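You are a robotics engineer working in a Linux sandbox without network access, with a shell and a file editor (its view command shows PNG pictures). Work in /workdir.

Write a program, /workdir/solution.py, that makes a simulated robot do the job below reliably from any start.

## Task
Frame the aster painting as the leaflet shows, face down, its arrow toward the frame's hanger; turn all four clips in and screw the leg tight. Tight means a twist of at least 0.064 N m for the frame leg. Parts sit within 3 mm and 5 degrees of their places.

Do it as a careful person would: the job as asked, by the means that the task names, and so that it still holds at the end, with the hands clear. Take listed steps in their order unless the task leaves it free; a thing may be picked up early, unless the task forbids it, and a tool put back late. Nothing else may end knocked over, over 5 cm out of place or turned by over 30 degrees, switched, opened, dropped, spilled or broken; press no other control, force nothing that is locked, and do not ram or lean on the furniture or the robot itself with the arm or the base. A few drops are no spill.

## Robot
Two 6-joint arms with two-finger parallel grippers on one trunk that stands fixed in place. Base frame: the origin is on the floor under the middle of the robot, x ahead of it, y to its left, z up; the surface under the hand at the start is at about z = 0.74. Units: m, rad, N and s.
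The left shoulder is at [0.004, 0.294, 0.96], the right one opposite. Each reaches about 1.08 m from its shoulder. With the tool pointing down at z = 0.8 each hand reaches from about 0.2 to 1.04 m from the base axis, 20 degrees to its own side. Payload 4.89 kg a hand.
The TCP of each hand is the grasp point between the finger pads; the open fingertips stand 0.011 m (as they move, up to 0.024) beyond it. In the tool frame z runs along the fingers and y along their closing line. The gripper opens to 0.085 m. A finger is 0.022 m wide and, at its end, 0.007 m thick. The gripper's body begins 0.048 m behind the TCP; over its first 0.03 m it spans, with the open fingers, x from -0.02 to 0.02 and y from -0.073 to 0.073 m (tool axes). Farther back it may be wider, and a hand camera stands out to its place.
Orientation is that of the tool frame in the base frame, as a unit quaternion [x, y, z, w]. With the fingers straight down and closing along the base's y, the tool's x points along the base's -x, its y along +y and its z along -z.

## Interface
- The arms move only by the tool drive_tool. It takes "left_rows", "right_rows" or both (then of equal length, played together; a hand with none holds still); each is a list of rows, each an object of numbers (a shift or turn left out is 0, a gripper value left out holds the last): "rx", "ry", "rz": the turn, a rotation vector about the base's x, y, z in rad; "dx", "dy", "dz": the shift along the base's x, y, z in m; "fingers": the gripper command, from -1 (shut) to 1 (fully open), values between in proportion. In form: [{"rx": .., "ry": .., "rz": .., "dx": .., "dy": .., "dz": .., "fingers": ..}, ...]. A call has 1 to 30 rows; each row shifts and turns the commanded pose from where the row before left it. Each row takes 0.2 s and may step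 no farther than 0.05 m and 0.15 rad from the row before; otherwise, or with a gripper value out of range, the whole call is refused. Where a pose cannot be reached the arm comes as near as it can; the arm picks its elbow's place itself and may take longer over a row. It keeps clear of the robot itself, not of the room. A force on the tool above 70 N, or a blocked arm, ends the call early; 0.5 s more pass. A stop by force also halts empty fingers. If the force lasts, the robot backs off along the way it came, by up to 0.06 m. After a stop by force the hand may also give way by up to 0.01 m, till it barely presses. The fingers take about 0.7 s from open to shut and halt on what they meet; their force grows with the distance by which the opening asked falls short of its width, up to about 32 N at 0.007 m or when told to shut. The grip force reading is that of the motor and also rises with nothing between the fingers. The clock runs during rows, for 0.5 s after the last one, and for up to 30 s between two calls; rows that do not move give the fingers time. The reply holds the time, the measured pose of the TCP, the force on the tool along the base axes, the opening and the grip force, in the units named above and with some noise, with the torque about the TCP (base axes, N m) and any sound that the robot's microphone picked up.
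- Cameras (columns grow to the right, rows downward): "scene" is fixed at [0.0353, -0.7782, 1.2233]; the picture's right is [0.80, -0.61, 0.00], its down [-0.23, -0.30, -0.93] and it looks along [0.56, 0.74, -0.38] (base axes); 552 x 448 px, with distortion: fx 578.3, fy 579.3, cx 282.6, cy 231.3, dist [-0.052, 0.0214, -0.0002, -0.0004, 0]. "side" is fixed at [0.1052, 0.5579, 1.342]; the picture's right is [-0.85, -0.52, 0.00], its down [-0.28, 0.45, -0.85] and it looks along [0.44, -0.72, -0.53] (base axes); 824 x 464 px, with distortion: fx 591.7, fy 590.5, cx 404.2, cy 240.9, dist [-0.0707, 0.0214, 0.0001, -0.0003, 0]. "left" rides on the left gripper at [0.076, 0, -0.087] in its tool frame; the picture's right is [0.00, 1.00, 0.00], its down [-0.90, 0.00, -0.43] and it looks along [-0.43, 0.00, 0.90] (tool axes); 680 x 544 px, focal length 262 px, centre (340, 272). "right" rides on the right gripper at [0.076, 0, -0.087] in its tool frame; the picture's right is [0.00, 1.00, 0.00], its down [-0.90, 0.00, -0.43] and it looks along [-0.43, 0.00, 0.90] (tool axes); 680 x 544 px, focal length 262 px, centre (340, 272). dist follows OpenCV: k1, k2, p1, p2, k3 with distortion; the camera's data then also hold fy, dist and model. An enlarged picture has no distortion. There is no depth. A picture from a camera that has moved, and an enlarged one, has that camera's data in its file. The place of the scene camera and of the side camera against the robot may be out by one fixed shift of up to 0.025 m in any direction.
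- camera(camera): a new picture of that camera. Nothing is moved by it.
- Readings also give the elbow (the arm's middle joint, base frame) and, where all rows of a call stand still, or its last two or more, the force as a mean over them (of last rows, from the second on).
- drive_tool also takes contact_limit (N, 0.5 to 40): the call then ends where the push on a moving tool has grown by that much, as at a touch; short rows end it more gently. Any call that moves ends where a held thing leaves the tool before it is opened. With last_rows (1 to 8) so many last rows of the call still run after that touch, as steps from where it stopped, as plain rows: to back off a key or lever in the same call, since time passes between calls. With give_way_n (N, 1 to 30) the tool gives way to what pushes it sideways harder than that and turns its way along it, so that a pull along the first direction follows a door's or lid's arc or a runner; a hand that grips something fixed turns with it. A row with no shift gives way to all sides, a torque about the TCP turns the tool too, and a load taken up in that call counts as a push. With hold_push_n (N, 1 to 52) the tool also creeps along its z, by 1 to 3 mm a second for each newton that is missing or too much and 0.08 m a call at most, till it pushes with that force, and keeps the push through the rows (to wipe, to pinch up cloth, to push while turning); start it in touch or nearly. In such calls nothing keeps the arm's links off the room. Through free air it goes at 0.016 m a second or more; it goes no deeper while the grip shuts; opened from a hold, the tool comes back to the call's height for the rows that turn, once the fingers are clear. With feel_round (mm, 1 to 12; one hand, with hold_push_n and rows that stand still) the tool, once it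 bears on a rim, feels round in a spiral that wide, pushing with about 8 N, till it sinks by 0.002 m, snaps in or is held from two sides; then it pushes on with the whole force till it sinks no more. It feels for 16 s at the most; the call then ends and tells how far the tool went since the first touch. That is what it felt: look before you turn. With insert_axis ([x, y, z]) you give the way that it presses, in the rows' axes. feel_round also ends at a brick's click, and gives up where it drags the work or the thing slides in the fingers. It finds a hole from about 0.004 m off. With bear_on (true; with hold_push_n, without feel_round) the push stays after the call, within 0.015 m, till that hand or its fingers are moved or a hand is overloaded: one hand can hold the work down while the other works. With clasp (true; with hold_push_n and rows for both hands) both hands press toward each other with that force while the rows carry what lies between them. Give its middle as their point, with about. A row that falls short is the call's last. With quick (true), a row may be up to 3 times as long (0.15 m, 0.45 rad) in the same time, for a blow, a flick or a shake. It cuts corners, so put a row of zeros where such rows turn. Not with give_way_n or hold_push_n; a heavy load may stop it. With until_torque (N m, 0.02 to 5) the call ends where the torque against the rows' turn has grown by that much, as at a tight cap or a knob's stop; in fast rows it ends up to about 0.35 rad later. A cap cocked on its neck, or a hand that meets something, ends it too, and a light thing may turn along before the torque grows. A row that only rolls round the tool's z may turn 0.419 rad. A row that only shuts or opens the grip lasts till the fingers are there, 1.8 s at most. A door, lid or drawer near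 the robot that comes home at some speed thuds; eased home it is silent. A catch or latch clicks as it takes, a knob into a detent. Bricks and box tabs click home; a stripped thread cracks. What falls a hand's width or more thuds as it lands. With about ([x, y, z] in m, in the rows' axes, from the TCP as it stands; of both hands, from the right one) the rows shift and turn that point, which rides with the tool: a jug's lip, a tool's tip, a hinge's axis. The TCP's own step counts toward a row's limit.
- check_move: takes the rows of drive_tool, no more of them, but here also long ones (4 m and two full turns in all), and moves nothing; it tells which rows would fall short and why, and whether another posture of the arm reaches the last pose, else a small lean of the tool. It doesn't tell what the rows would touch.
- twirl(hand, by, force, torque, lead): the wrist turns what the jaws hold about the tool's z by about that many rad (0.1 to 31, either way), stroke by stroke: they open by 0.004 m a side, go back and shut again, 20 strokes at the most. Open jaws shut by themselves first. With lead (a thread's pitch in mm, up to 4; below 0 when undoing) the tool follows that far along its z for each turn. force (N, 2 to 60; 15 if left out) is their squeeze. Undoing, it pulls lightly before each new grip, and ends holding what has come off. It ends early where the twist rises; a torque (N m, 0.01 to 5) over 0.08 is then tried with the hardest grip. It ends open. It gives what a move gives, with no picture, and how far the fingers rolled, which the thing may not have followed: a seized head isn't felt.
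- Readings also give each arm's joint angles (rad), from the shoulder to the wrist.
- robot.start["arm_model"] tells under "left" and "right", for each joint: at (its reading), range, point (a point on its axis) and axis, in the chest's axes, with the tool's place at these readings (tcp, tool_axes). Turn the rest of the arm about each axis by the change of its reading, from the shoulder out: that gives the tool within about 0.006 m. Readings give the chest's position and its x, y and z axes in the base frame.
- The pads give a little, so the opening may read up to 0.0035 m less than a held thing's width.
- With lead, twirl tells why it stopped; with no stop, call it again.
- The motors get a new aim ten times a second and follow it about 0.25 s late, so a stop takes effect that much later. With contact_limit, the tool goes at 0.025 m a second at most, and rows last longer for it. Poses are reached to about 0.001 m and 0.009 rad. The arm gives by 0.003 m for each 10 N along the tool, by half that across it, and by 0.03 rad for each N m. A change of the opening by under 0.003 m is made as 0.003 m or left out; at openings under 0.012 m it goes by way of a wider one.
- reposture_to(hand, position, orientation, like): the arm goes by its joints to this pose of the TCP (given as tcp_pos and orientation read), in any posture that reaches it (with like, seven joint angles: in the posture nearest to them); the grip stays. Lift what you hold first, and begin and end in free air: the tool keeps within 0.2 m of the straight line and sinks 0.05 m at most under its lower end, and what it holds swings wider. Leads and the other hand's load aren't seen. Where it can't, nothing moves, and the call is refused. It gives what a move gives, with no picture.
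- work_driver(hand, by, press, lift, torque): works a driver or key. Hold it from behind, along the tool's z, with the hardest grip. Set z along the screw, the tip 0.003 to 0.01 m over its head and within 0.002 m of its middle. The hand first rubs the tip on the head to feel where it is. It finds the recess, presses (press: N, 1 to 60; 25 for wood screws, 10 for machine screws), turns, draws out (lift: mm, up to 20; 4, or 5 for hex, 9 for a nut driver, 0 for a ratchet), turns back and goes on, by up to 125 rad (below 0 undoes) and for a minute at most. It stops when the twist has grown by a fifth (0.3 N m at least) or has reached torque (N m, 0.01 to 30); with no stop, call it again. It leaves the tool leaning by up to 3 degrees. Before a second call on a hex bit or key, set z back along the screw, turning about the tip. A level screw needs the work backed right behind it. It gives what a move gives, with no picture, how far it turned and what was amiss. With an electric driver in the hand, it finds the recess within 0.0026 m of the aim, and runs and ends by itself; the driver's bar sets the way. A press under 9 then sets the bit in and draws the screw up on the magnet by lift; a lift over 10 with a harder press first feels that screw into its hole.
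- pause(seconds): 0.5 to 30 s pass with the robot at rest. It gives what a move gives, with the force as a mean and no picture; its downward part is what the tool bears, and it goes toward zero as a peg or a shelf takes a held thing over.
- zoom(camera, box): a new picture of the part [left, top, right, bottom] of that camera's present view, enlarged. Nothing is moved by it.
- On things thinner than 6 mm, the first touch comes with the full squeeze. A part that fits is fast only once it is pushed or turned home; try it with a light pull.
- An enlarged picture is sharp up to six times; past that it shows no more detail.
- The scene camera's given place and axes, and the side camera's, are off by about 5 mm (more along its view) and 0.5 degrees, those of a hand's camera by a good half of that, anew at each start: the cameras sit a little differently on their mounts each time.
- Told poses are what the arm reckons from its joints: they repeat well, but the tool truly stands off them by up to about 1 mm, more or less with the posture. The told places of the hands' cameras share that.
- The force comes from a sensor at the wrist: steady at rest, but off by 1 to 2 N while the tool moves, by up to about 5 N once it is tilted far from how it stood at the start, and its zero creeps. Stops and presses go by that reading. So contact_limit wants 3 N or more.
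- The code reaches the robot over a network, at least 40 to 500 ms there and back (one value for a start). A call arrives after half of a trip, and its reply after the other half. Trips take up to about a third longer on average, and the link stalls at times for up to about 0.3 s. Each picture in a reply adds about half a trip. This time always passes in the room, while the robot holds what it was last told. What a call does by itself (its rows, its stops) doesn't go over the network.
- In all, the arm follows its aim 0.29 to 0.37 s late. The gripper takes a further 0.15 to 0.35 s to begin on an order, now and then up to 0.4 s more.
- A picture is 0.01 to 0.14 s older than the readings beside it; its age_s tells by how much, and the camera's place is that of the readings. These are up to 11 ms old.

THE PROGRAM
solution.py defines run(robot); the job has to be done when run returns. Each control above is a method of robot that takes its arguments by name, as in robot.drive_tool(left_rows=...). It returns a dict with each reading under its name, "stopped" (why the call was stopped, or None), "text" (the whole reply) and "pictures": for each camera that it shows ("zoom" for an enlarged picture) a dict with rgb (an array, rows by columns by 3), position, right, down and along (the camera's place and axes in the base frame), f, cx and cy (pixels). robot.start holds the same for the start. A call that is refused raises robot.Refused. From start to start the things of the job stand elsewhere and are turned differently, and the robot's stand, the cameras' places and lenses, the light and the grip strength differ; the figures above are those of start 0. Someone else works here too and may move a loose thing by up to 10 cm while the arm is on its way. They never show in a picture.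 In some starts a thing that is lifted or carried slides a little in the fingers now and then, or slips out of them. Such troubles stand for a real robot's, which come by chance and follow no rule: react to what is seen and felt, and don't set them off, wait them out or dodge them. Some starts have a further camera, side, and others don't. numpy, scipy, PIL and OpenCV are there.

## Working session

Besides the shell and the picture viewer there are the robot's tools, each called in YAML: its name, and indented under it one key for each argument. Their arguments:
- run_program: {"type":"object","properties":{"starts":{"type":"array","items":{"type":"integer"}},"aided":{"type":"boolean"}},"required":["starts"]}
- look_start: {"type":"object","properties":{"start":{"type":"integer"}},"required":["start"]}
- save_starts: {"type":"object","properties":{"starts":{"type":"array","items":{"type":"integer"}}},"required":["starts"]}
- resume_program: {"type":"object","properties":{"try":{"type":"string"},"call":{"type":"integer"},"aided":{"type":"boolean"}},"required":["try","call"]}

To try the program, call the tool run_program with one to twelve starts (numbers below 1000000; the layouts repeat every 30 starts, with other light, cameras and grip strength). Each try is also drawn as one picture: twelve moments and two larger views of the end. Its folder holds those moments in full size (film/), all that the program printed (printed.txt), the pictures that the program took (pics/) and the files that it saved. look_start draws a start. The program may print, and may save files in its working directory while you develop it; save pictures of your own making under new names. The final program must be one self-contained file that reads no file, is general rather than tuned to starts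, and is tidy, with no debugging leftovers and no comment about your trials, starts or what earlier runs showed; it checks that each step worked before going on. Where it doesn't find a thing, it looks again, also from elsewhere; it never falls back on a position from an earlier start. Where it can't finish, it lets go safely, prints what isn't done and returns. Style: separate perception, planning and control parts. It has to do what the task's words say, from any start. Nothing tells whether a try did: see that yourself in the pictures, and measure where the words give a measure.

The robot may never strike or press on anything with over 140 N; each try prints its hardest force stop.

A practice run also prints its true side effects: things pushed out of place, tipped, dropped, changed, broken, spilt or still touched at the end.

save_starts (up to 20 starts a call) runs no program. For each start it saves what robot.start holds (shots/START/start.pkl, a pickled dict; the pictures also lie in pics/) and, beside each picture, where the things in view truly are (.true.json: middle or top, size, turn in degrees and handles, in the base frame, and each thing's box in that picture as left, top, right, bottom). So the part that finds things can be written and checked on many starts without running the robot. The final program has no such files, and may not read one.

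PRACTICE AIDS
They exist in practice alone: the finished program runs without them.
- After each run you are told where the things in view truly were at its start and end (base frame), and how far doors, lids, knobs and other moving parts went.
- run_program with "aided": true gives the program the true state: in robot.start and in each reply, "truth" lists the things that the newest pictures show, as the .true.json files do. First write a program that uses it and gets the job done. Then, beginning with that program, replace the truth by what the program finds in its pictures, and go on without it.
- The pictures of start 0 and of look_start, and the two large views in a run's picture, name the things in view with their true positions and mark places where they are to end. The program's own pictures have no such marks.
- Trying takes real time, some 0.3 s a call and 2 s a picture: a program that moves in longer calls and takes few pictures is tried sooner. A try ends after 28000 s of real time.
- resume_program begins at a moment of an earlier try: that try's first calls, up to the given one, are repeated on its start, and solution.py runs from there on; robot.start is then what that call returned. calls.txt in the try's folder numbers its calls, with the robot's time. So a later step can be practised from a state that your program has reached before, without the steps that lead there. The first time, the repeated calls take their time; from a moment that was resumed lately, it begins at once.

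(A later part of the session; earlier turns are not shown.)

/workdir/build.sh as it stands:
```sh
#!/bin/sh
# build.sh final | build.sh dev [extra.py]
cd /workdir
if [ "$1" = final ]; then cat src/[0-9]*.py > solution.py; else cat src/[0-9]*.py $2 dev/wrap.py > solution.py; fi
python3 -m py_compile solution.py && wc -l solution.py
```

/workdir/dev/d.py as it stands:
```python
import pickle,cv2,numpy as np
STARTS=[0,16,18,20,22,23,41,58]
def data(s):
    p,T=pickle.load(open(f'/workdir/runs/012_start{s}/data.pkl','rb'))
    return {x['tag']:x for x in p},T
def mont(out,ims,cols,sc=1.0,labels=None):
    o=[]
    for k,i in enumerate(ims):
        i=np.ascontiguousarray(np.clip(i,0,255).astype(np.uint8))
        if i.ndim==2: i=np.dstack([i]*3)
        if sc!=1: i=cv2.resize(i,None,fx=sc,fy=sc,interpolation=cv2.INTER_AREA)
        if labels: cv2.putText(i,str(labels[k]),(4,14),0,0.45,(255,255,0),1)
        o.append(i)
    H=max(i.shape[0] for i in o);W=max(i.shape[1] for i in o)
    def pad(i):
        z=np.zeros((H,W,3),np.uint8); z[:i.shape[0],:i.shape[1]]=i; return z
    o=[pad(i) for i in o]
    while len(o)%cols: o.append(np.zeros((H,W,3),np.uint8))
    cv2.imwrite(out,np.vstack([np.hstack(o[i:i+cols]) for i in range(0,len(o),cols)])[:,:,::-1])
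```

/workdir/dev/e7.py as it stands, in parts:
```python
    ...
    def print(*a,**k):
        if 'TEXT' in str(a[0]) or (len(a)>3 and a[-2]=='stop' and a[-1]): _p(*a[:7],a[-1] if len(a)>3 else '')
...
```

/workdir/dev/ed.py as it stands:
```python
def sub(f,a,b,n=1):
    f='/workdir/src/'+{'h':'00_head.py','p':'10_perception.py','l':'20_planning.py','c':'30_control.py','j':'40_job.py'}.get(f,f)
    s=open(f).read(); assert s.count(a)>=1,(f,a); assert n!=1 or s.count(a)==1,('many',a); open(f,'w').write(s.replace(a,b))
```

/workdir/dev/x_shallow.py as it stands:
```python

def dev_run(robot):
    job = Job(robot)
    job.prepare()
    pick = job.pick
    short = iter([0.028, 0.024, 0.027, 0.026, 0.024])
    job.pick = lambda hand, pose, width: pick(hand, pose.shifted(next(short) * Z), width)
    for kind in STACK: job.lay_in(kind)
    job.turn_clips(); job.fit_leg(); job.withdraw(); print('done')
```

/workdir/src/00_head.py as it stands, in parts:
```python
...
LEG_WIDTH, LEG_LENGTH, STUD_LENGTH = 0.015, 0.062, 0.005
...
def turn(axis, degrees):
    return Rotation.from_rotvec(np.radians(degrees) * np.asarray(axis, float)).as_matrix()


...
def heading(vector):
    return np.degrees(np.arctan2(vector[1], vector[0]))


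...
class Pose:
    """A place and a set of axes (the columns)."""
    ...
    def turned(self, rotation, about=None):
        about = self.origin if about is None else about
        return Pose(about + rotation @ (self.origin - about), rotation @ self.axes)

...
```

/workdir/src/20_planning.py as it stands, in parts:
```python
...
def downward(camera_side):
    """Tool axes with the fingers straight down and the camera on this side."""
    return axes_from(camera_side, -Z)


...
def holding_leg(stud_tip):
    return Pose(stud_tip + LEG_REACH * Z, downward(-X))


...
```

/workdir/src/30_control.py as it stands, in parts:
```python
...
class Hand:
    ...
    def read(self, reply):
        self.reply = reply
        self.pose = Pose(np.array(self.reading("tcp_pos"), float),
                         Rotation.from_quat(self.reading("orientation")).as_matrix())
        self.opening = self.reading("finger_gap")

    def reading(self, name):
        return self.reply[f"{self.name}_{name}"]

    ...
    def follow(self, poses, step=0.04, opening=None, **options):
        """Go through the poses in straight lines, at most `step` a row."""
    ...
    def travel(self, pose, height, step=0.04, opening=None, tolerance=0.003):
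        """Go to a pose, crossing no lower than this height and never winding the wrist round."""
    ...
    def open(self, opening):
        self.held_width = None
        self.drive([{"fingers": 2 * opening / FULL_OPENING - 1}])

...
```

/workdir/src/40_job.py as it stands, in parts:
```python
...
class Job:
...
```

View /workdir/runs/042_start608/film.png

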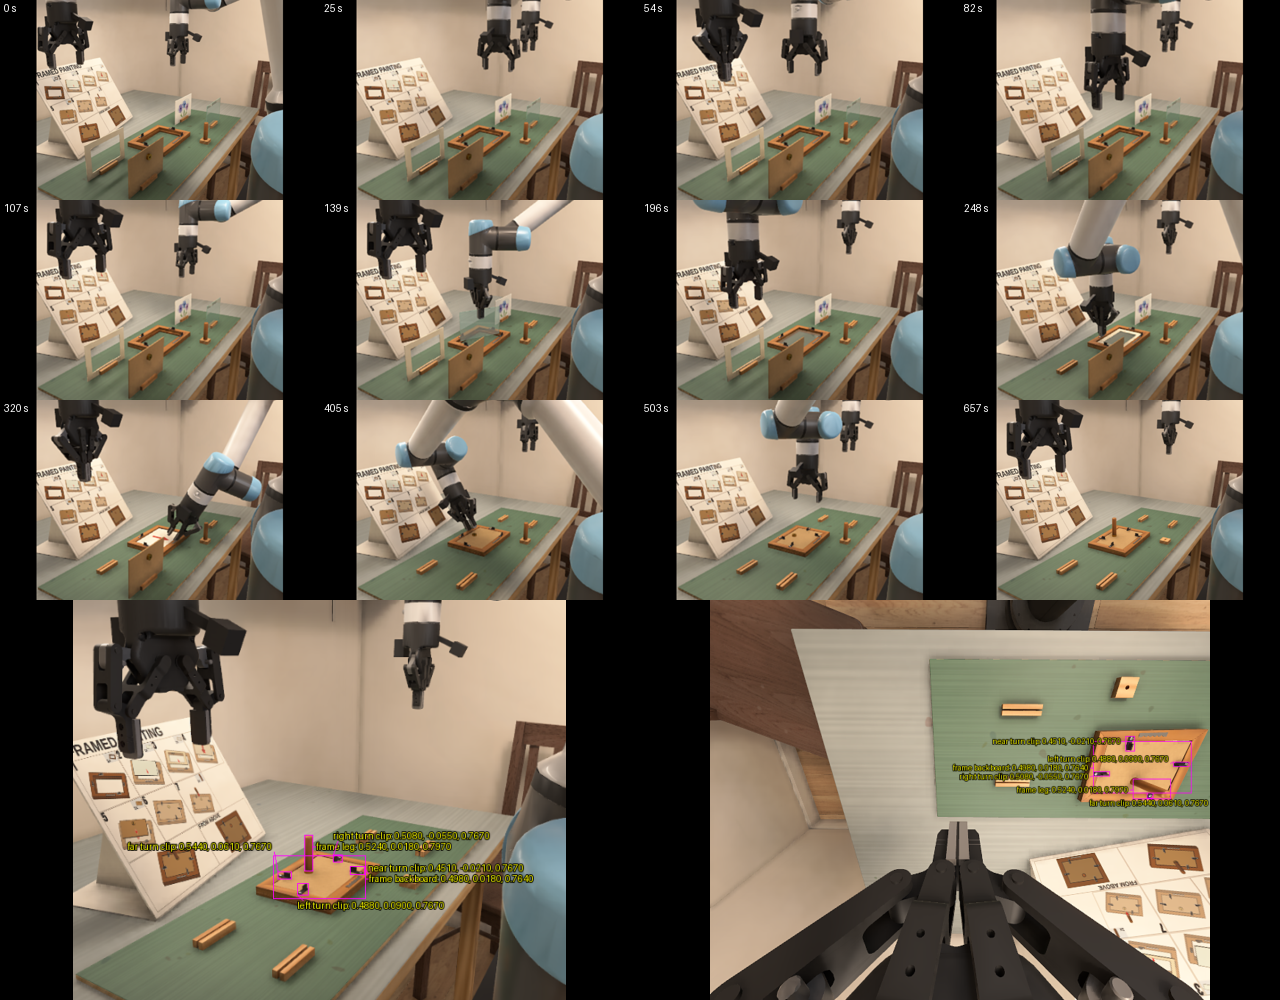

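```bash
cd /workdir && cat > dev/x_show.py <<'E'
def dev_run(robot):
    s = robot.start
    print('\n'.join(l for l in s['text'].split('\n') if not any(k in l for k in ('elbow', 'chest', 'left_'))))
E
./build.sh dev dev/x_show.py
```

```text
1460 solution.py
```

resume_program:
  try: "042_start608"
  call: 242

```text
start 608: the program ran to its end; ended at 639 s after 0 calls; force stops 0; side effects: none; picture: runs/043_start608/film.png
truly, at the start (base frame, m): acrylic pane middle [0.395, -0.225, 0.799], turned -90.0 degrees; window mount middle [0.53, 0.255, 0.799], turned -90.0 degrees; aster painting middle [0.53, -0.225, 0.799], turned -90.0 degrees; frame backboard middle [0.391, 0.255, 0.799], turned -90.0 degrees; frame leg middle [0.36, -0.055, 0.788], turned -90.0 degrees; right turn clip middle [0.498, -0.068, 0.767], turned to 0.0 degrees (shut 0.0, open 90.0); near turn clip middle [0.442, -0.033, 0.767], turned to 0.0 degrees (shut 0.0, open 90.0); picture frame leaflet middle [0.79, 0.076, 0.873], turned -76.0 degrees; picture frame middle [0.5, 0.015, 0.757], turned -90.0 degrees; far turn clip middle [0.558, 0.047, 0.767], turned to 0.0 degrees (shut 0.0, open 90.0); picture frame drawing board middle [0.47, 0.015, 0.75], turned -90.0 degrees; left turn clip middle [0.502, 0.098, 0.767], turned to 0.0 degrees (shut 0.0, open 90.0)
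truly, at the end (base frame, m): acrylic pane middle [0.498, 0.018, 0.755], turned -88.0 degrees; window mount middle [0.498, 0.017, 0.757], turned -88.0 degrees; aster painting middle [0.498, 0.017, 0.759], turned -88.0 degrees; frame backboard middle [0.498, 0.017, 0.764], turned -88.0 degrees; frame leg middle [0.524, 0.018, 0.797], turned -86.0 degrees; far turn clip middle [0.544, 0.061, 0.767], turned to 90.2 degrees (shut 0.0, open 90.0); picture frame middle [0.498, 0.018, 0.757], turned -88.0 degrees; right turn clip middle [0.508, -0.055, 0.767], turned to 90.2 degrees (shut 0.0, open 90.0); picture frame drawing board middle [0.47, 0.015, 0.75], turned -90.0 degrees; left turn clip middle [0.488, 0.09, 0.767], turned to 90.0 degrees (shut 0.0, open 90.0); near turn clip middle [0.451, -0.021, 0.767], turned to 90.7 degrees (shut 0.0, open 90.0); picture frame leaflet middle [0.79, 0.076, 0.873], turned -76.0 degrees
truly, parts that move: right turn clip turns from 0 (shut) to 90 (open) degrees: 0 at the start, 0 to 90.2 on the way, 90.2 at the end; near turn clip turns from 0 (shut) to 90 (open) degrees: 0 at the start, 0 to 90.7 on the way, 90.7 at the end; far turn clip turns from 0 (shut) to 90 (open) degrees: 0 at the start, 0 to 90.2 on the way, 90.2 at the end; left turn clip turns from 0 (shut) to 90 (open) degrees: 0 at the start, 0 to 90 on the way, 90 at the end
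time_s: 638.6
right_tcp_pos: [0.5251, 0.0193, 0.8247]
right_orientation: [-0.41, 0.912, 0.002, -0.013]
right_contact_force: [0.3, 0.2, 0.0]
right_mean force: [0.29, 0.25, 0.1]
right_moment: [-0.03, 0.04, -0.01]
right_finger_gap: 0.0229
right_grasp_force: 0.1
right_joint angles: [0.543, 0.569, 0.0, 1.691, 2.232, 1.564, -0.302]
fingers rolled: 6.196
strokes: 5
stopped: the twist at the wrist rose to the torque asked for
```

resume_program:
  try: "042_start608"
  call: 248

```text
start 608: the program ran to its end; ended at 651 s after 0 calls; force stops 0; side effects: frame leg is still touched; picture: runs/044_start608/film.png
truly, at the start (base frame, m): acrylic pane middle [0.395, -0.225, 0.799], turned -90.0 degrees; window mount middle [0.53, 0.255, 0.799], turned -90.0 degrees; aster painting middle [0.53, -0.225, 0.799], turned -90.0 degrees; frame backboard middle [0.391, 0.255, 0.799], turned -90.0 degrees; frame leg middle [0.36, -0.055, 0.788], turned -90.0 degrees; right turn clip middle [0.498, -0.068, 0.767], turned to 0.0 degrees (shut 0.0, open 90.0); near turn clip middle [0.442, -0.033, 0.767], turned to 0.0 degrees (shut 0.0, open 90.0); picture frame leaflet middle [0.79, 0.076, 0.873], turned -76.0 degrees; picture frame middle [0.5, 0.015, 0.757], turned -90.0 degrees; far turn clip middle [0.558, 0.047, 0.767], turned to 0.0 degrees (shut 0.0, open 90.0); picture frame drawing board middle [0.47, 0.015, 0.75], turned -90.0 degrees; left turn clip middle [0.502, 0.098, 0.767], turned to 0.0 degrees (shut 0.0, open 90.0)
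truly, at the end (base frame, m): window mount middle [0.497, 0.017, 0.757], turned -88.0 degrees; aster painting middle [0.497, 0.017, 0.759], turned -89.0 degrees; frame backboard middle [0.498, 0.018, 0.764], turned -89.0 degrees; frame leg middle [0.524, 0.018, 0.797], turned -90.0 degrees; far turn clip middle [0.544, 0.061, 0.767], turned to 90.2 degrees (shut 0.0, open 90.0); picture frame middle [0.498, 0.018, 0.757], turned -88.0 degrees; right turn clip middle [0.508, -0.055, 0.767], turned to 90.2 degrees (shut 0.0, open 90.0); left turn clip middle [0.488, 0.09, 0.767], turned to 90.0 degrees (shut 0.0, open 90.0); near turn clip middle [0.451, -0.021, 0.767], turned to 90.7 degrees (shut 0.0, open 90.0); picture frame drawing board middle [0.47, 0.015, 0.75], turned -90.0 degrees; picture frame leaflet middle [0.79, 0.076, 0.873], turned -76.0 degrees
truly, parts that move: right turn clip turns from 0 (shut) to 90 (open) degrees: 0 at the start, 0 to 90.2 on the way, 90.2 at the end; near turn clip turns from 0 (shut) to 90 (open) degrees: 0 at the start, 0 to 90.7 on the way, 90.7 at the end; far turn clip turns from 0 (shut) to 90 (open) degrees: 0 at the start, 0 to 90.2 on the way, 90.2 at the end; left turn clip turns from 0 (shut) to 90 (open) degrees: 0 at the start, 0 to 90 on the way, 90 at the end
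time_s: 650.7
right_tcp_pos: [0.5249, 0.0194, 0.8546]
right_orientation: [0.002, 1.0, 0.002, 0.0]
right_contact_force: [0.9, 0.6, 4.0]
right_moment: [-0.06, 0.02, 0.02]
right_finger_gap: 0.0
right_grasp_force: 23.3
right_joint angles: [0.545, 0.517, 0.0, 1.691, 2.21, 1.567, 0.548]
right joints allow a turn about the tool's z of: [2.443, -3.491]
```

```bash
cd /workdir && python3 - <<'E'
import sys; sys.path.insert(0,'dev')
from ed import sub
sub('j','home - 0.003, home + 0.008','home - 0.008, home + 0.008')
E
./build.sh final && cp solution.py tmp/solution_045.py
grep -n "feel(\|height_under(" src/*.py; cat dev/lib.py
```

```text
1394 solution.py
src/30_control.py:87:    def feel(self, pose, step=0.0015, force=4):
src/30_control.py:98:    def height_under(self, point, camera_side, lowest, highest):
src/30_control.py:104:        if not self.feel(tips_at(lowest)):
src/40_job.py:54:        if not hand.feel(pose, step=0.005) and hand.grip(width):
src/40_job.py:66:            hand.feel(hand.taken_at)
src/40_job.py:96:            felt = hand.height_under(seen[1].origin, either_way(seen[1].y, hand.easy),
src/40_job.py:246:        stands = hand.feel(plan.upright(plan.ground - 0.006, yaw), force=7)
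src/40_job.py:276:            height = hand.height_under(self.frame.at(probe), either_way(self.frame.y, hand.easy),
src/40_job.py:323:        if not hand.feel(swing[0], step=0.004):
src/40_job.py:366:        if not hand.feel(beside(-BOSS_HEIGHT - 0.006), step=0.002):
src/40_job.py:371:        if hand.feel(on_boss.shifted(-0.005 * Z), step=0.001) and not sunk():
src/40_job.py:384:            top = hand.height_under(axis, -X, home - 0.008, home + 0.008)
src/40_job.py:392:            hand.feel(holding_leg(np.append(axis[:2], top - LEG_LENGTH - STUD_LENGTH)), step=0.004)
import glob
src=''.join(open(f).read() for f in sorted(glob.glob('/workdir/src/[0-9]*.py')))
exec(compile(src,'sol','exec'))
from d import *
np.set_printoptions(precision=2,suppress=True,linewidth=200)
CAMAX=np.array([[0,1,0],[-0.9032,0,-0.4292],[-0.4292,0,0.9032]]).T
def V(p,mount=np.zeros(6),gap=0.085,gains=np.ones(3)):
    R=np.column_stack([p['right'],p['down'],p['along']])@CAMAX.T
    tool=Pose(np.array(p['position'])-R@[0.076,0,-0.087],R)
    return View(p,tool,gap,mount,gains)
import json,os
def views(run):
    """views of a dev run, in order; each has .n .where .truth"""
    d=glob.glob(f'/workdir/runs/{run}*')[0] if not os.path.isdir(f'/workdir/runs/{run}') else f'/workdir/runs/{run}'
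    meta=pickle.load(open(d+'/views.pkl','rb'))
    fs=sorted(f for f in glob.glob(d+'/pics/*.png') if not os.path.basename(f).startswith('000'))
    fs=fs[len(fs)-len(meta):] if len(fs)>len(meta) else fs
    out=[]
    for m,f in zip(meta,fs):
        out.append(Lazy(m,f))
    return out
class Lazy:
    def __init__(s,m,f): s.m=m; s.f=f; s.n=m['n']; s.where=m['where']; s.truth=m['truth']; s.name=m['name']
    def __call__(s):
        m=s.m; p=dict(rgb=cv2.imread(s.f)[:,:,::-1],f=262.5,cx=340.,cy=272.,position=m['told'][0],right=m['told'][1][:,0],down=m['told'][1][:,1],along=m['told'][1][:,2])
        j=json.load(open(s.f[:-4]+'.json')); p.update(f=j['f'],cx=j['cx'],cy=j['cy'])
        assert np.allclose(j['position'],p['position'],atol=1e-3),s.f
        v=View(p,Pose(*m['tool']),m['opening'],m['mount'],m.get('gains',np.ones(3))); v.raw=p['rgb']; return v
```

```bash
cd /workdir && sed -n '84,99p' runs/033_start441/calls.txt; cat dev/slides2.py; ls runs | wc -l; ls runs | sed 's/_start.*//' | uniq -c | tr '\n' ';'
```

```text
84 171.5 s drive_tool
85 175.9 s drive_tool
86 177.2 s drive_tool
87 181.6 s drive_tool
88 185.3 s drive_tool
89 185.4 s camera
90 189.4 s drive_tool
91 189.5 s camera
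92 194.2 s drive_tool
93 196.8 s drive_tool
94 198.3 s drive_tool
95 199.9 s drive_tool
96 201.4 s drive_tool
97 203.2 s drive_tool
98 203.3 s camera
99 207.1 s drive_tool
from lib import *
import sys
tot=0
for r in sum((sorted(glob.glob(f'/workdir/runs/{a}_*')) for a in sys.argv[1:]),[]):
    zs=[]
    for f in sorted(glob.glob(r+'/pics/*.json')):
        if 'true' in f or '/000' in f: continue
        j=json.load(open(f))
        if 'position' not in j: continue
        j['rgb']=np.zeros((4,4,3),np.uint8); v=V(j); z=v.tool.origin[2]*1e3; h=abs(abs(heading(v.tool.x))-90)
        if 25<h<40 and z<889 and z>800: zs.append(z)
    tot+=1
    d=[z-n for z,n in zip(zs,(851.3,852.5,853.5,855))]
    if len(zs)!=4 or max(np.abs(d))>4: print(os.path.basename(r),np.round(d,0),len(zs))
print(tot)
164
      1 002;      1 004;      1 005;      1 006;      1 007;      1 008;      1 009;      1 010;     12 011;      8 012;      1 013;      4 014;      2 015;     12 016;      4 017;     12 018;      8 019;      1 020;      1 021;      2 022;     12 023;      4 024;     12 025;     12 026;     12 027;     12 033;      2 034;      1 035;      1 036;      1 037;      1 038;      2 039;      2 040;      1 041;     12 042;      1 043;      1 044;
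```

```bash
cd /workdir && cp -r src tmp/src_045 && python3 - <<'E'
import sys; sys.path.insert(0,'dev')
from ed import sub
sub('l','GRIP_DEPTH = 0.032 ','GRIP_DEPTH = 0.046 ')
E
./build.sh dev
```

```text
1457 solution.py
```

run_program:
  starts: [441,479,608]
  aided: true

```text
start 441: the program ran to its end; ended at 654 s after 257 calls; force stops 0; side effects: none; picture: runs/045_start441/film.png
truly, at the start (base frame, m): acrylic pane middle [0.295, -0.225, 0.799], turned -90.0 degrees; window mount middle [0.43, 0.255, 0.799], turned -90.0 degrees; aster painting middle [0.43, -0.225, 0.799], turned -90.0 degrees; frame backboard middle [0.291, 0.255, 0.799], turned -90.0 degrees; frame leg middle [0.26, -0.055, 0.788], turned -90.0 degrees; picture frame leaflet middle [0.674, 0.105, 0.873], turned -101.0 degrees; left turn clip middle [0.402, 0.098, 0.767], turned to 0.0 degrees (shut 0.0, open 90.0); far turn clip middle [0.458, 0.047, 0.767], turned to 0.0 degrees (shut 0.0, open 90.0); picture frame middle [0.4, 0.015, 0.757], turned -90.0 degrees; picture frame drawing board middle [0.37, 0.015, 0.75], turned -90.0 degrees
truly, at the end (base frame, m): acrylic pane middle [0.4, 0.018, 0.755], turned -91.0 degrees; window mount middle [0.399, 0.018, 0.757], turned -91.0 degrees; aster painting middle [0.4, 0.017, 0.759], turned -92.0 degrees; frame backboard middle [0.4, 0.018, 0.764], turned -92.0 degrees; frame leg middle [0.426, 0.017, 0.797], turned -91.0 degrees; left turn clip middle [0.393, 0.09, 0.767], turned to 90.0 degrees (shut 0.0, open 90.0); right turn clip middle [0.406, -0.055, 0.767], turned to 89.3 degrees (shut 0.0, open 90.0); far turn clip middle [0.448, 0.058, 0.767], turned to 89.9 degrees (shut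 0.0, open 90.0); near turn clip middle [0.351, -0.019, 0.767], turned to 90.2 degrees (shut 0.0, open 90.0)
truly, parts that move: left turn clip turns from 0 (shut) to 90 (open) degrees: 0 at the start, 0 to 90 on the way, 90 at the end; far turn clip turns from 0 (shut) to 90 (open) degrees: 0 at the start, 0 to 89.9 on the way, 89.9 at the end; near turn clip turns from 0 (shut) to 90 (open) degrees: 0 at the start, 0 to 90.2 on the way, 90.2 at the end; right turn clip turns from 0 (shut) to 90 (open) degrees: 0 at the start, 0 to 89.3 on the way, 89.3 at the end
The leg has taken a twist of 0.12 N m.
The painting is framed, the clips are turned in and the leg is tight.

start 479: the program ran to its end; ended at 729 s after 255 calls; force stops 0; side effects: none; picture: runs/045_start479/film.png
truly, at the start (base frame, m): acrylic pane middle [0.295, -0.175, 0.799], turned -90.0 degrees; window mount middle [0.43, 0.305, 0.799], turned -90.0 degrees; aster painting middle [0.43, -0.175, 0.799], turned -90.0 degrees; frame backboard middle [0.291, 0.305, 0.799], turned -90.0 degrees; frame leg middle [0.26, -0.005, 0.788], turned -90.0 degrees; right turn clip middle [0.398, -0.018, 0.767], turned to 0.0 degrees (shut 0.0, open 90.0); picture frame leaflet middle [0.656, 0.12, 0.873], turned -84.0 degrees; light switch rocker middle [0.986, 0.4, 1.143], turned to 7.0 degrees (shut -7.0, open 7.0); near turn clip middle [0.342, 0.017, 0.767], turned to 0.0 degrees (shut 0.0, open 90.0); far turn clip middle [0.458, 0.097, 0.767], turned to 0.0 degrees (shut 0.0, open 90.0); picture frame middle [0.4, 0.065, 0.757], turned -90.0 degrees; picture frame drawing board middle [0.37, 0.065, 0.75], turned -90.0 degrees; left turn clip middle [0.402,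 0.148, 0.767], turned to 0.0 degrees (shut 0.0, open 90.0)
truly, at the end (base frame, m): acrylic pane middle [0.399, 0.066, 0.755], turned -90.0 degrees; window mount middle [0.399, 0.066, 0.757], turned -90.0 degrees; aster painting middle [0.399, 0.066, 0.759], turned -90.0 degrees; frame backboard middle [0.399, 0.067, 0.764], turned -91.0 degrees; frame leg middle [0.425, 0.066, 0.797], turned -91.0 degrees; left turn clip middle [0.391, 0.139, 0.767], turned to 90.2 degrees (shut 0.0, open 90.0); right turn clip middle [0.407, -0.006, 0.767], turned to 90.5 degrees (shut 0.0, open 90.0); far turn clip middle [0.447, 0.108, 0.767], turned to 90.1 degrees (shut 0.0, open 90.0); near turn clip middle [0.351, 0.028, 0.767], turned to 90.1 degrees (shut 0.0, open 90.0)
truly, parts that move: right turn clip turns from 0 (shut) to 90 (open) degrees: 0 at the start, 0 to 90.5 on the way, 90.5 at the end; light switch rocker turns from -7 (shut) to 7 (open) degrees: 7 at the start, 7 to 7 on the way, 7 at the end; near turn clip turns from 0 (shut) to 90 (open) degrees: 0 at the start, 0 to 90.1 on the way, 90.1 at the end; far turn clip turns from 0 (shut) to 90 (open) degrees: 0 at the start, 0 to 90.1 on the way, 90.1 at the end; left turn clip turns from 0 (shut) to 90 (open) degrees: 0 at the start, 0 to 90.2 on the way, 90.2 at the end
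The leg has taken a twist of 0.12 N m.
The painting is framed, the clips are turned in and the leg is tight.

start 608: the program ran to its end; ended at 661 s after 255 calls; force stops 0; side effects: none; picture: runs/045_start608/film.png
truly, at the start (base frame, m): acrylic pane middle [0.395, -0.225, 0.799], turned -90.0 degrees; window mount middle [0.53, 0.255, 0.799], turned -90.0 degrees; aster painting middle [0.53, -0.225, 0.799], turned -90.0 degrees; frame backboard middle [0.391, 0.255, 0.799], turned -90.0 degrees; frame leg middle [0.36, -0.055, 0.788], turned -90.0 degrees; right turn clip middle [0.498, -0.068, 0.767], turned to 0.0 degrees (shut 0.0, open 90.0); near turn clip middle [0.442, -0.033, 0.767], turned to 0.0 degrees (shut 0.0, open 90.0); picture frame leaflet middle [0.79, 0.076, 0.873], turned -76.0 degrees; picture frame middle [0.5, 0.015, 0.757], turned -90.0 degrees; far turn clip middle [0.558, 0.047, 0.767], turned to 0.0 degrees (shut 0.0, open 90.0); picture frame drawing board middle [0.47, 0.015, 0.75], turned -90.0 degrees; left turn clip middle [0.502, 0.098, 0.767], turned to 0.0 degrees (shut 0.0, open 90.0)
truly, at the end (base frame, m): acrylic pane middle [0.5, 0.018, 0.755], turned -89.0 degrees; window mount middle [0.5, 0.018, 0.757], turned -90.0 degrees; aster painting middle [0.5, 0.019, 0.759], turned -90.0 degrees; frame backboard middle [0.5, 0.019, 0.764], turned -90.0 degrees; frame leg middle [0.526, 0.019, 0.797], turned -82.0 degrees; left turn clip middle [0.491, 0.091, 0.767], turned to 89.7 degrees (shut 0.0, open 90.0); right turn clip middle [0.509, -0.054, 0.767], turned to 90.3 degrees (shut 0.0, open 90.0); far turn clip middle [0.547, 0.061, 0.767], turned to 90.4 degrees (shut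 0.0, open 90.0); near turn clip middle [0.453, -0.02, 0.767], turned to 90.6 degrees (shut 0.0, open 90.0)
truly, parts that move: right turn clip turns from 0 (shut) to 90 (open) degrees: 0 at the start, 0 to 90.3 on the way, 90.3 at the end; near turn clip turns from 0 (shut) to 90 (open) degrees: 0 at the start, 0 to 90.6 on the way, 90.6 at the end; far turn clip turns from 0 (shut) to 90 (open) degrees: 0 at the start, 0 to 90.4 on the way, 90.4 at the end; left turn clip turns from 0 (shut) to 90 (open) degrees: 0 at the start, 0 to 89.7 on the way, 89.7 at the end
The leg has taken a twist of 0.12 N m.
The painting is framed, the clips are turned in and the leg is tight.
```

```bash
cd /workdir && F='s/ M\[[^]]*\]//; s/stopped in row.*changed.*/TOUCH/; s/lay_in>//; s/<genexpr>>//; s/lay_down>stand_in_frame/sif/'; for s in 441 479 608; do echo == $s; sed -E "$F" runs/045_start$s/log.txt | grep -E '^[0-9]+ (lay_down|take_standing>pick|fit_leg>(take_leg>pick|tighten twirl))|= height' | grep -v 'pick.*gap \(2[3-5]\|3[67]\)\.' | cut -c1-150 | sed 's/take_standing>//; s/ drive//; s/ q7.*||/ ||/; s/ q7 [-0-9.]*//' | awk '/height/{printf "%s ", $3; next}{print}' | head -34; done
```

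```text
== 441
0.7486 0.7480 62 pick r t122 p[ 295.6 -224.8  828.3] F[-2.3, 0.0, 1.6] gap 2.2/31
63 pick r t124 p[ 296.4 -225.1  848.3] F[-0.2, -0.2, -1.1] gap 2.2/31
75 lay_down r t153 p[411.3  14.1 824.7] F[-0.1, -0.7, 0.6] gap 2.2/32
76 lay_down r t155 p[411.3  14.1 824.7] F[0.2, -0.9, 1.1] gap 20.2/0
77 lay_down r t160 p[340.7  13.6 796.2] F[0.6, 0.2, 1.1] gap 20.2/0
78 lay_down r t162 p[340.6  13.4 835.7] F[1.1, -1.3, 1.1] gap 20.2/0
0.7562 0.7562 95 pick l t204 p[430.7 256.2 828.6] F[0.7, -0.3, 0.7] gap 1.1/30
96 pick l t206 p[430.2 256.  848.3] F[0.4, -0.6, -0.2] gap 1.1/31
108 lay_down l t234 p[410.9  14.9 827.4] F[1.2, -0.3, 0.2] gap 1.1/30
109 lay_down l t235 p[410.8  14.9 827.3] F[1.0, -0.2, 0.0] gap 20.2/0
110 lay_down l t241 p[339.1  14.8 796.6] F[2.0, 0.3, 0.0] gap 20.2/0
111 lay_down l t242 p[338.9  14.8 836.1] F[1.5, 0.4, -0.6] gap 20.2/0
0.7585 0.7586 128 pick r t285 p[ 430.7 -223.3  828.9] F[-0.8, 0.1, 0.8] gap 2.2/32
129 pick r t287 p[ 431.7 -223.5  848.6] F[0.2, -0.3, -0.4] gap 2.2/32
141 lay_down r t314 p[408.8  13.4 833.5] F[-0.3, -0.1, 1.0] gap 2.2/31
142 lay_down r t315 p[408.8  13.4 833.5] F[-0.2, 0.1, 1.5] gap 20.2/0
143 lay_down r t321 p[340.2  14.  796.1] F[-0.1, -0.3, 1.4] gap 20.2/0
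144 lay_down r t322 p[340.2  14.  835. ] F[0.6, -0.3, 1.6] gap 20.2/0
0.7600 0.7600 164 pick l t369 p[295.8 229.8 828.9] F[-0.8, -0.2, 0.3] gap 2.9/33
165 pick l t371 p[295.7 229.8 848.8] F[0.0, 0.0, -0.6] gap 2.9/32
178 lay_down l t400 p[390.9 -10.7 832.5] F[0.7, -0.3, -0.6] gap 2.9/33
179 lay_down l t401 p[390.3 -11.1 832.5] F[0.0, -0.6, 0.2] gap 20.2/1
180 lay_down l t407 p[462.6  -9.7 796.2] F[-0.5, -0.6, -0.3] gap 20.2/0
181 lay_down l t408 p[462.7  -9.7 836.7] F[-0.3, -0.7, -0.6] gap 20.2/0
0.7634 0.7633 234 fit_leg>take_leg>pick r t522 p[260.5 -54.1 800.5] F[-0.1, -1.3, 0.8] gap 14.8/38
235 fit_leg>take_leg>pick r t524 p[260.1 -53.6 820.1] F[-0.7, -0.1, 0.8] gap 14.8/38
246 fit_leg>tighten twirl r t597 p[425.   16.5 811. ] F[0.1, 0.0, 0.5] gap 22.3/0 || fingers rolled: 12.566 | strokes: 6
247 fit_leg>tighten twirl r t635 p[425.4  16.9 811.7] F[0.0, -0.8, 0.7] gap 22.3/0 || fingers rolled: 6.388 | strokes: 5 | stopped: the twist 
0.8312 == 479
0.7487 0.7484 62 pick r t139 p[ 295.9 -175.7  828.4] F[-1.5, -0.2, -0.2] gap 2.1/14
63 pick r t141 p[ 295.5 -175.4  849.1] F[-0.4, -0.2, -0.7] gap 2.1/14
76 lay_down r t175 p[411.9  62.7 825.4] F[-2.3, -0.1, -1.6] gap 2.1/14
77 lay_down r t177 p[411.9  62.7 825.3] F[-1.4, -0.3, -1.1] gap 19.9/1
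78 lay_down r t183 p[340.1  62.7 795.6] F[-0.5, 0.0, -1.6] gap 19.9/0
79 lay_down r t184 p[340.   62.9 835.9] F[-1.3, -0.3, -1.9] gap 19.9/0
0.7562 0.7564 95 pick l t230 p[429.9 305.7 828.3] F[0.3, 0.2, 0.4] gap 1.1/13
96 pick l t231 p[429.7 305.8 847.9] F[0.4, -0.3, -0.5] gap 1.1/13
109 lay_down l t264 p[410.4  64.8 826.9] F[-0.4, 0.7, -1.4] gap 1.1/13
110 lay_down l t265 p[410.3  64.8 826.9] F[-0.3, 0.9, -1.2] gap 19.9/0
111 lay_down l t271 p[338.9  65.9 796.2] F[0.9, 0.5, -1.1] gap 19.9/0
112 lay_down l t273 p[339.2  65.9 836.3] F[1.0, 0.9, -2.4] gap 19.9/0
0.7585 0.7581 128 pick r t319 p[ 430.9 -175.6  828.5] F[-1.3, -0.3, 0.9] gap 2.1/14
129 pick r t321 p[ 430.7 -175.6  848.8] F[0.4, -0.4, -0.4] gap 2.1/14
141 lay_down r t352 p[411.8  62.6 829.3] F[-2.3, -0.4, -1.1] gap 2.1/14
142 lay_down r t354 p[411.8  62.6 829.2] F[-1.2, -0.9, -1.0] gap 19.9/0
143 lay_down r t360 p[340.2  63.9 796.1] F[-0.5, -0.4, -0.9] gap 19.9/0
144 lay_down r t361 p[340.1  63.9 836.1] F[-1.4, -0.5, -2.1] gap 19.9/0
0.7600 0.7600 165 pick l t415 p[295.1 280.5 828.5] F[0.4, -0.4, 0.5] gap 2.9/15
166 pick l t417 p[294.9 280.3 849. ] F[0.5, 0.0, -0.7] gap 2.9/15
178 lay_down l t448 p[390.1  41.  832. ] F[1.4, -2.4, 2.4] gap 2.9/15
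179 lay_down l t450 p[390.   41.1 831.9] F[-0.1, -2.0, 2.3] gap 19.9/0
180 lay_down l t455 p[462.1  41.  795.9] F[-1.1, -2.7, 1.5] gap 19.9/0
181 lay_down l t457 p[461.9  41.3 835.9] F[-1.4, -1.6, 1.8] gap 19.9/0
0.7631 0.7630 234 fit_leg>take_leg>pick r t585 p[260.9  -5.3 800.4] F[0.6, -0.3, 0.7] gap 14.8/20
235 fit_leg>take_leg>pick r t587 p[260.7  -5.8 820.6] F[0.6, -0.3, -0.6] gap 14.8/20
244 fit_leg>tighten twirl r t660 p[425.3  66.1 810. ] F[0.2, -0.1, 0.4] gap 22.8/0 || fingers rolled: 12.566 | strokes: 6
245 fit_leg>tighten twirl r t706 p[425.5  66.5 810.2] F[0.4, 0.1, 0.6] gap 22.8/0 || fingers rolled: 6.37 | strokes: 6 | stopped: the twist at
0.8311 == 608
0.7486 0.7482 62 pick r t126 p[ 395.5 -224.   828.6] F[-1.2, 0.5, 0.8] gap 1.9/27
63 pick r t127 p[ 395.4 -224.3  848.1] F[0.6, 0.5, -1.1] gap 1.9/26
75 lay_down r t158 p[512.1  16.9 823.4] F[-2.2, 0.8, -0.9] gap 1.9/26
76 lay_down r t159 p[512.1  16.9 823.3] F[-0.6, 0.8, -1.3] gap 20.0/0
77 lay_down r t165 p[440.3  16.9 796.2] F[-0.2, 0.0, -1.1] gap 20.0/0
78 lay_down r t166 p[440.5  16.8 836.7] F[-0.9, 0.4, -1.5] gap 20.0/0
0.7562 0.7563 94 pick l t208 p[530.2 256.8 827.9] F[0.2, 0.4, 0.3] gap 1.1/25
95 pick l t209 p[530.3 256.9 847.9] F[0.1, 0.2, -0.5] gap 1.5/26
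106 lay_down l t234 p[498.9  14.7 849.2] F[-0.1, 0.3, -0.7] gap 1.9/26
107 lay_down l t235 p[498.9  14.7 849.2] F[-0.3, 0.4, -0.7] gap 20.0/0
108 lay_down l t241 p[439.6  15.1 796.1] F[-0.5, 0.1, -1.0] gap 20.0/0
109 lay_down l t242 p[439.7  14.9 836.5] F[-0.3, 0.0, -1.3] gap 20.0/0
0.7585 0.7586 125 pick r t285 p[ 530.4 -224.5  828.2] F[-0.3, 0.5, 0.3] gap 1.9/26
126 pick r t287 p[ 530.4 -224.4  848.8] F[1.0, 0.1, -0.7] gap 1.9/27
139 lay_down r t316 p[511.7  15.2 828.8] F[-1.8, 0.0, -1.4] gap 1.9/27
140 lay_down r t318 p[512.1  15.6 828.3] F[-0.9, -0.2, -1.3] gap 20.0/0
141 lay_down r t324 p[440.3  14.5 796.1] F[0.1, -0.1, -1.0] gap 20.0/0
142 lay_down r t325 p[440.3  14.2 835.8] F[-0.6, -0.6, -1.6] gap 20.0/0
0.7600 0.7599 163 pick l t375 p[395.5 230.7 828.3] F[-1.0, -0.1, -0.1] gap 3.0/28
164 pick l t377 p[395.3 230.6 848.3] F[-0.1, -0.3, -0.8] gap 3.0/28
176 lay_down l t405 p[491.3  -9.9 831.3] F[-0.4, 0.8, 0.0] gap 3.0/28
177 lay_down l t406 p[491.3  -9.9 831.3] F[-0.1, 0.1, 0.4] gap 20.0/0
178 lay_down l t412 p[563.4  -9.5 796.1] F[-0.4, 0.0, 0.4] gap 20.0/0
179 lay_down l t414 p[563.6  -9.6 835.9] F[-0.2, 0.4, 0.5] gap 20.0/0
0.7631 0.7631 233 fit_leg>take_leg>pick r t532 p[361.2 -55.  801.1] F[0.4, 0.1, 0.2] gap 14.8/33
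234 fit_leg>take_leg>pick r t534 p[361.3 -54.6 821.1] F[0.0, 0.4, -1.3] gap 14.8/32
244 fit_leg>tighten twirl r t604 p[525.8  18.1 811.3] F[-0.5, 0.6, 0.4] gap 22.6/0 || fingers rolled: 12.566 | strokes: 6
245 fit_leg>tighten twirl r t642 p[525.6  18.4 811.8] F[-0.4, 0.4, 0.1] gap 22.6/0 || fingers rolled: 6.196 | strokes: 5 | stopped: the twist 
0.8313 
```

```bash
cd /workdir && python3 - <<'E'
import sys; sys.path.insert(0,'dev')
from ed import sub
sub('c','if not width / 2 < self.opening < width + 0.003:','if not width / 4 < self.opening < width + 0.003:')
sub('c','self.opening < self.held_width / 2','self.opening < self.held_width / 4')
E
sed -i 's/short = iter(.*/short = iter([0.034, 0.032, 0.034, 0.030, 0.034])/; s/next(short)/next(short, 0.0)/' dev/x_shallow.py; ./build.sh dev dev/x_shallow.py; grep -h 'gap 0\.[1-9]' runs/0[34]*/log.txt | sed -E 's/ M\[[^]]*\]//' | cut -c1-170 | head
```

```text
1466 solution.py
```

run_program:
  starts: [441,479]
  aided: true

```text
start 441: the program ran to its end; ended at 647 s after 261 calls; force stops 0; side effects: none; picture: runs/046_start441/film.png
truly, at the start (base frame, m): acrylic pane middle [0.295, -0.225, 0.799], turned -90.0 degrees; window mount middle [0.43, 0.255, 0.799], turned -90.0 degrees; aster painting middle [0.43, -0.225, 0.799], turned -90.0 degrees; frame backboard middle [0.291, 0.255, 0.799], turned -90.0 degrees; frame leg middle [0.26, -0.055, 0.788], turned -90.0 degrees; picture frame leaflet middle [0.674, 0.105, 0.873], turned -101.0 degrees; left turn clip middle [0.402, 0.098, 0.767], turned to 0.0 degrees (shut 0.0, open 90.0); far turn clip middle [0.458, 0.047, 0.767], turned to 0.0 degrees (shut 0.0, open 90.0); picture frame middle [0.4, 0.015, 0.757], turned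 -90.0 degrees; picture frame drawing board middle [0.37, 0.015, 0.75], turned -90.0 degrees
truly, at the end (base frame, m): acrylic pane middle [0.399, 0.012, 0.755], turned -91.0 degrees; window mount middle [0.399, 0.013, 0.757], turned -91.0 degrees; aster painting middle [0.399, 0.012, 0.759], turned -91.0 degrees; frame backboard middle [0.399, 0.012, 0.764], turned -91.0 degrees; frame leg middle [0.425, 0.012, 0.797], turned -69.0 degrees; right turn clip middle [0.406, -0.06, 0.767], turned to 89.6 degrees (shut 0.0, open 90.0); left turn clip middle [0.392, 0.085, 0.767], turned to 89.9 degrees (shut 0.0, open 90.0); near turn clip middle [0.351, -0.025, 0.767], turned to 90.3 degrees (shut 0.0, open 90.0); far turn clip middle [0.447, 0.054, 0.767], turned to 90.0 degrees (shut 0.0, open 90.0)
truly, parts that move: left turn clip turns from 0 (shut) to 90 (open) degrees: 0 at the start, 0 to 89.9 on the way, 89.9 at the end; far turn clip turns from 0 (shut) to 90 (open) degrees: 0 at the start, 0 to 90 on the way, 90 at the end; near turn clip turns from 0 (shut) to 90 (open) degrees: 0 at the start, 0 to 90.3 on the way, 90.3 at the end; right turn clip turns from 0 (shut) to 90 (open) degrees: 0 at the start, 0 to 89.6 on the way, 89.6 at the end
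The leg has taken a twist of 0.12 N m.
done

start 479: the program ran to its end; ended at 712 s after 261 calls; force stops 0; side effects: none; picture: runs/046_start479/film.png
truly, at the start (base frame, m): acrylic pane middle [0.295, -0.175, 0.799], turned -90.0 degrees; window mount middle [0.43, 0.305, 0.799], turned -90.0 degrees; aster painting middle [0.43, -0.175, 0.799], turned -90.0 degrees; frame backboard middle [0.291, 0.305, 0.799], turned -90.0 degrees; frame leg middle [0.26, -0.005, 0.788], turned -90.0 degrees; right turn clip middle [0.398, -0.018, 0.767], turned to 0.0 degrees (shut 0.0, open 90.0); picture frame leaflet middle [0.656, 0.12, 0.873], turned -84.0 degrees; light switch rocker middle [0.986, 0.4, 1.143], turned to 7.0 degrees (shut -7.0, open 7.0); near turn clip middle [0.342, 0.017, 0.767], turned to 0.0 degrees (shut 0.0, open 90.0); far turn clip middle [0.458, 0.097, 0.767], turned to 0.0 degrees (shut 0.0, open 90.0); picture frame middle [0.4, 0.065, 0.757], turned -90.0 degrees; picture frame drawing board middle [0.37, 0.065, 0.75], turned -90.0 degrees; left turn clip middle [0.402, 0.148, 0.767], turned to 0.0 degrees (shut 0.0, open 90.0)
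truly, at the end (base frame, m): acrylic pane middle [0.402, 0.066, 0.755], turned -90.0 degrees; window mount middle [0.402, 0.067, 0.757], turned -90.0 degrees; aster painting middle [0.402, 0.066, 0.759], turned -90.0 degrees; frame backboard middle [0.402, 0.067, 0.764], turned -91.0 degrees; frame leg middle [0.428, 0.066, 0.797], turned -88.0 degrees; left turn clip middle [0.394, 0.139, 0.767], turned to 90.4 degrees (shut 0.0, open 90.0); right turn clip middle [0.409, -0.006, 0.767], turned to 90.3 degrees (shut 0.0, open 90.0); near turn clip middle [0.354, 0.029, 0.767], turned to 89.5 degrees (shut 0.0, open 90.0); far turn clip middle [0.449, 0.108, 0.767], turned to 90.3 degrees (shut 0.0, open 90.0)
truly, parts that move: right turn clip turns from 0 (shut) to 90 (open) degrees: 0 at the start, 0 to 90.3 on the way, 90.3 at the end; light switch rocker turns from -7 (shut) to 7 (open) degrees: 7 at the start, 7 to 7 on the way, 7 at the end; near turn clip turns from 0 (shut) to 90 (open) degrees: 0 at the start, 0 to 89.5 on the way, 89.5 at the end; far turn clip turns from 0 (shut) to 90 (open) degrees: 0 at the start, 0 to 90.3 on the way, 90.3 at the end; left turn clip turns from 0 (shut) to 90 (open) degrees: 0 at the start, 0 to 90.4 on the way, 90.4 at the end
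The leg has taken a twist of 0.12 N m.
done
```

```bash
cd /workdir && sed -E 's/ M\[([^]]*)\]/ M[\1]/; s/stopped in row.*changed.*/TOUCH/' runs/046_start441/log.txt | grep -A40 'enter_stud drive' | cut -c1-200 | tail -22; cat > dev/x_twist.py <<'E'
def dev_run(robot):
    job = Job(robot)
    hand = job.hands[1]
    def leg():
        rep = robot.camera(camera='right')
        return [t for t in rep['truth'] if t['name'] == 'frame leg']
    hand.travel(Pose(np.array([0.42, 0.0, 0.95]), downward(-X)), 0.95, opening=0.04)
    c = np.array(leg()[0]['centre'])
    grip = holding_leg(np.append(c[:2], 0.8312 - LEG_LENGTH - STUD_LENGTH))
    hand.travel(grip, 0.9, step=0.01, tolerance=0.001)
    hand.open(0.0)
    start = hand.pose
    for a in range(0, 36, 3):
        hand.follow([start.turned(turn(start.z, a))])
        hand.read(robot.pause(seconds=0.6))
        l = leg()
        print(a, 'hand', round(heading(hand.pose.x), 1), 'Mz', hand.reading('moment')[2], 'leg', l and l[0]['yaw'])
E
./build.sh dev dev/x_twist.py
```

```text
245 fit_leg><genexpr>>enter_stud drive r t530 p[400.1  13.  841.8] F[0.5, -0.2, 1.0] M[0.04, 0.04, -0.01] gap 14.8/38 q7 0.7 || TOUCH
246 fit_leg><genexpr>>enter_stud drive r t531 p[400.1  13.1 841.8] F[0.4, -0.2, 1.2] M[0.04, 0.04, -0.01] gap 14.8/38 q7 0.7 || TOUCH
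247 fit_leg><genexpr>>enter_stud drive r t533 p[425.7  11.7 850.4] F[-0.5, 0.3, 0.4] M[-0.06, -0.06, -0.01] gap 14.8/37 q7 0.6
248 fit_leg><genexpr>>enter_stud drive r t536 p[425.9  11.6 844.9] F[0.4, 0.1, 0.8] M[0.09, 0.03, 0.0] gap 14.8/38 q7 0.6 || TOUCH
249 fit_leg><genexpr>>enter_stud drive r t537 p[425.9  11.7 844.9] F[0.5, -0.1, 1.1] M[0.1, 0.05, -0.01] gap 14.8/38 q7 0.6 || TOUCH
250 fit_leg>tighten twirl r t589 p[425.2  11.4 843.5] F[0.3, -0.1, 0.5] M[0.01, 0.04, -0.02] gap 22.7/0 q7 0.6 || fingers rolled: 12.566 | strokes: 6
251 fit_leg>tighten twirl r t628 p[424.9  10.9 843.4] F[0.0, -0.3, 0.6] M[0.04, -0.01, -0.02] gap 22.7/0 q7 0.1 || fingers rolled: 6.126 | strokes: 5 | stopped: the twist at the wrist rose to the torq
252 fit_leg>tighten drive r t629 p[424.9  10.9 843.4] F[0.5, 0.0, 0.9] M[-0.01, 0.07, -0.01] gap 14.8/38 q7 0.1
253 fit_leg>tighten drive r t631 p[424.7  11.1 843.4] F[0.2, -0.6, 0.1] M[0.08, 0.02, 0.08] gap 14.8/38 q7 0.3
254 fit_leg>tighten drive r t633 p[424.7  11.1 843.4] F[0.1, -0.2, 0.3] M[0.01, 0.01, -0.01] gap 37.1/0 q7 0.3
255 fit_leg>tighten drive r t634 p[424.9  11.2 900. ] F[-0.4, -0.8, 0.0] M[0.1, -0.06, -0.02] gap 37.1/0 q7 0.3
256 fit_leg>tighten drive r t637 p[425.1  11.8 862.3] F[-0.2, -0.3, 0.5] M[0.03, -0.02, -0.01] gap 0.0/28 q7 0.6
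257 fit_leg>tighten drive r t639 p[425.4  10.8 854.8] F[0.6, 0.1, 1.8] M[-0.02, 0.11, -0.02] gap 0.0/28 q7 0.6 || TOUCH
258 fit_leg>tighten drive r t641 p[425.3  10.8 854.8] F[0.3, -0.6, 2.0] M[0.12, 0.0, 0.0] gap 0.0/28 q7 0.6 || TOUCH
    = height 0.8311
259 fit_leg>tighten drive r t642 p[425.4  10.6 864.6] F[-0.5, -0.9, -0.4] M[0.13, -0.08, -0.01] gap 0.0/28 q7 0.6
260 withdraw>park drive l t644 p[ 372.2  364.  1048.1] F[-0.4, 0.2, 0.3] M[-0.02, -0.06, -0.01] gap 85.3/0 q7 -0.3
261 withdraw>park drive r t647 p[ 371.7 -335.9 1048.4] F[-0.1, -0.1, 1.2] M[0.0, -0.02, -0.03] gap 0.0/27 q7 -0.2
1474 solution.py
```

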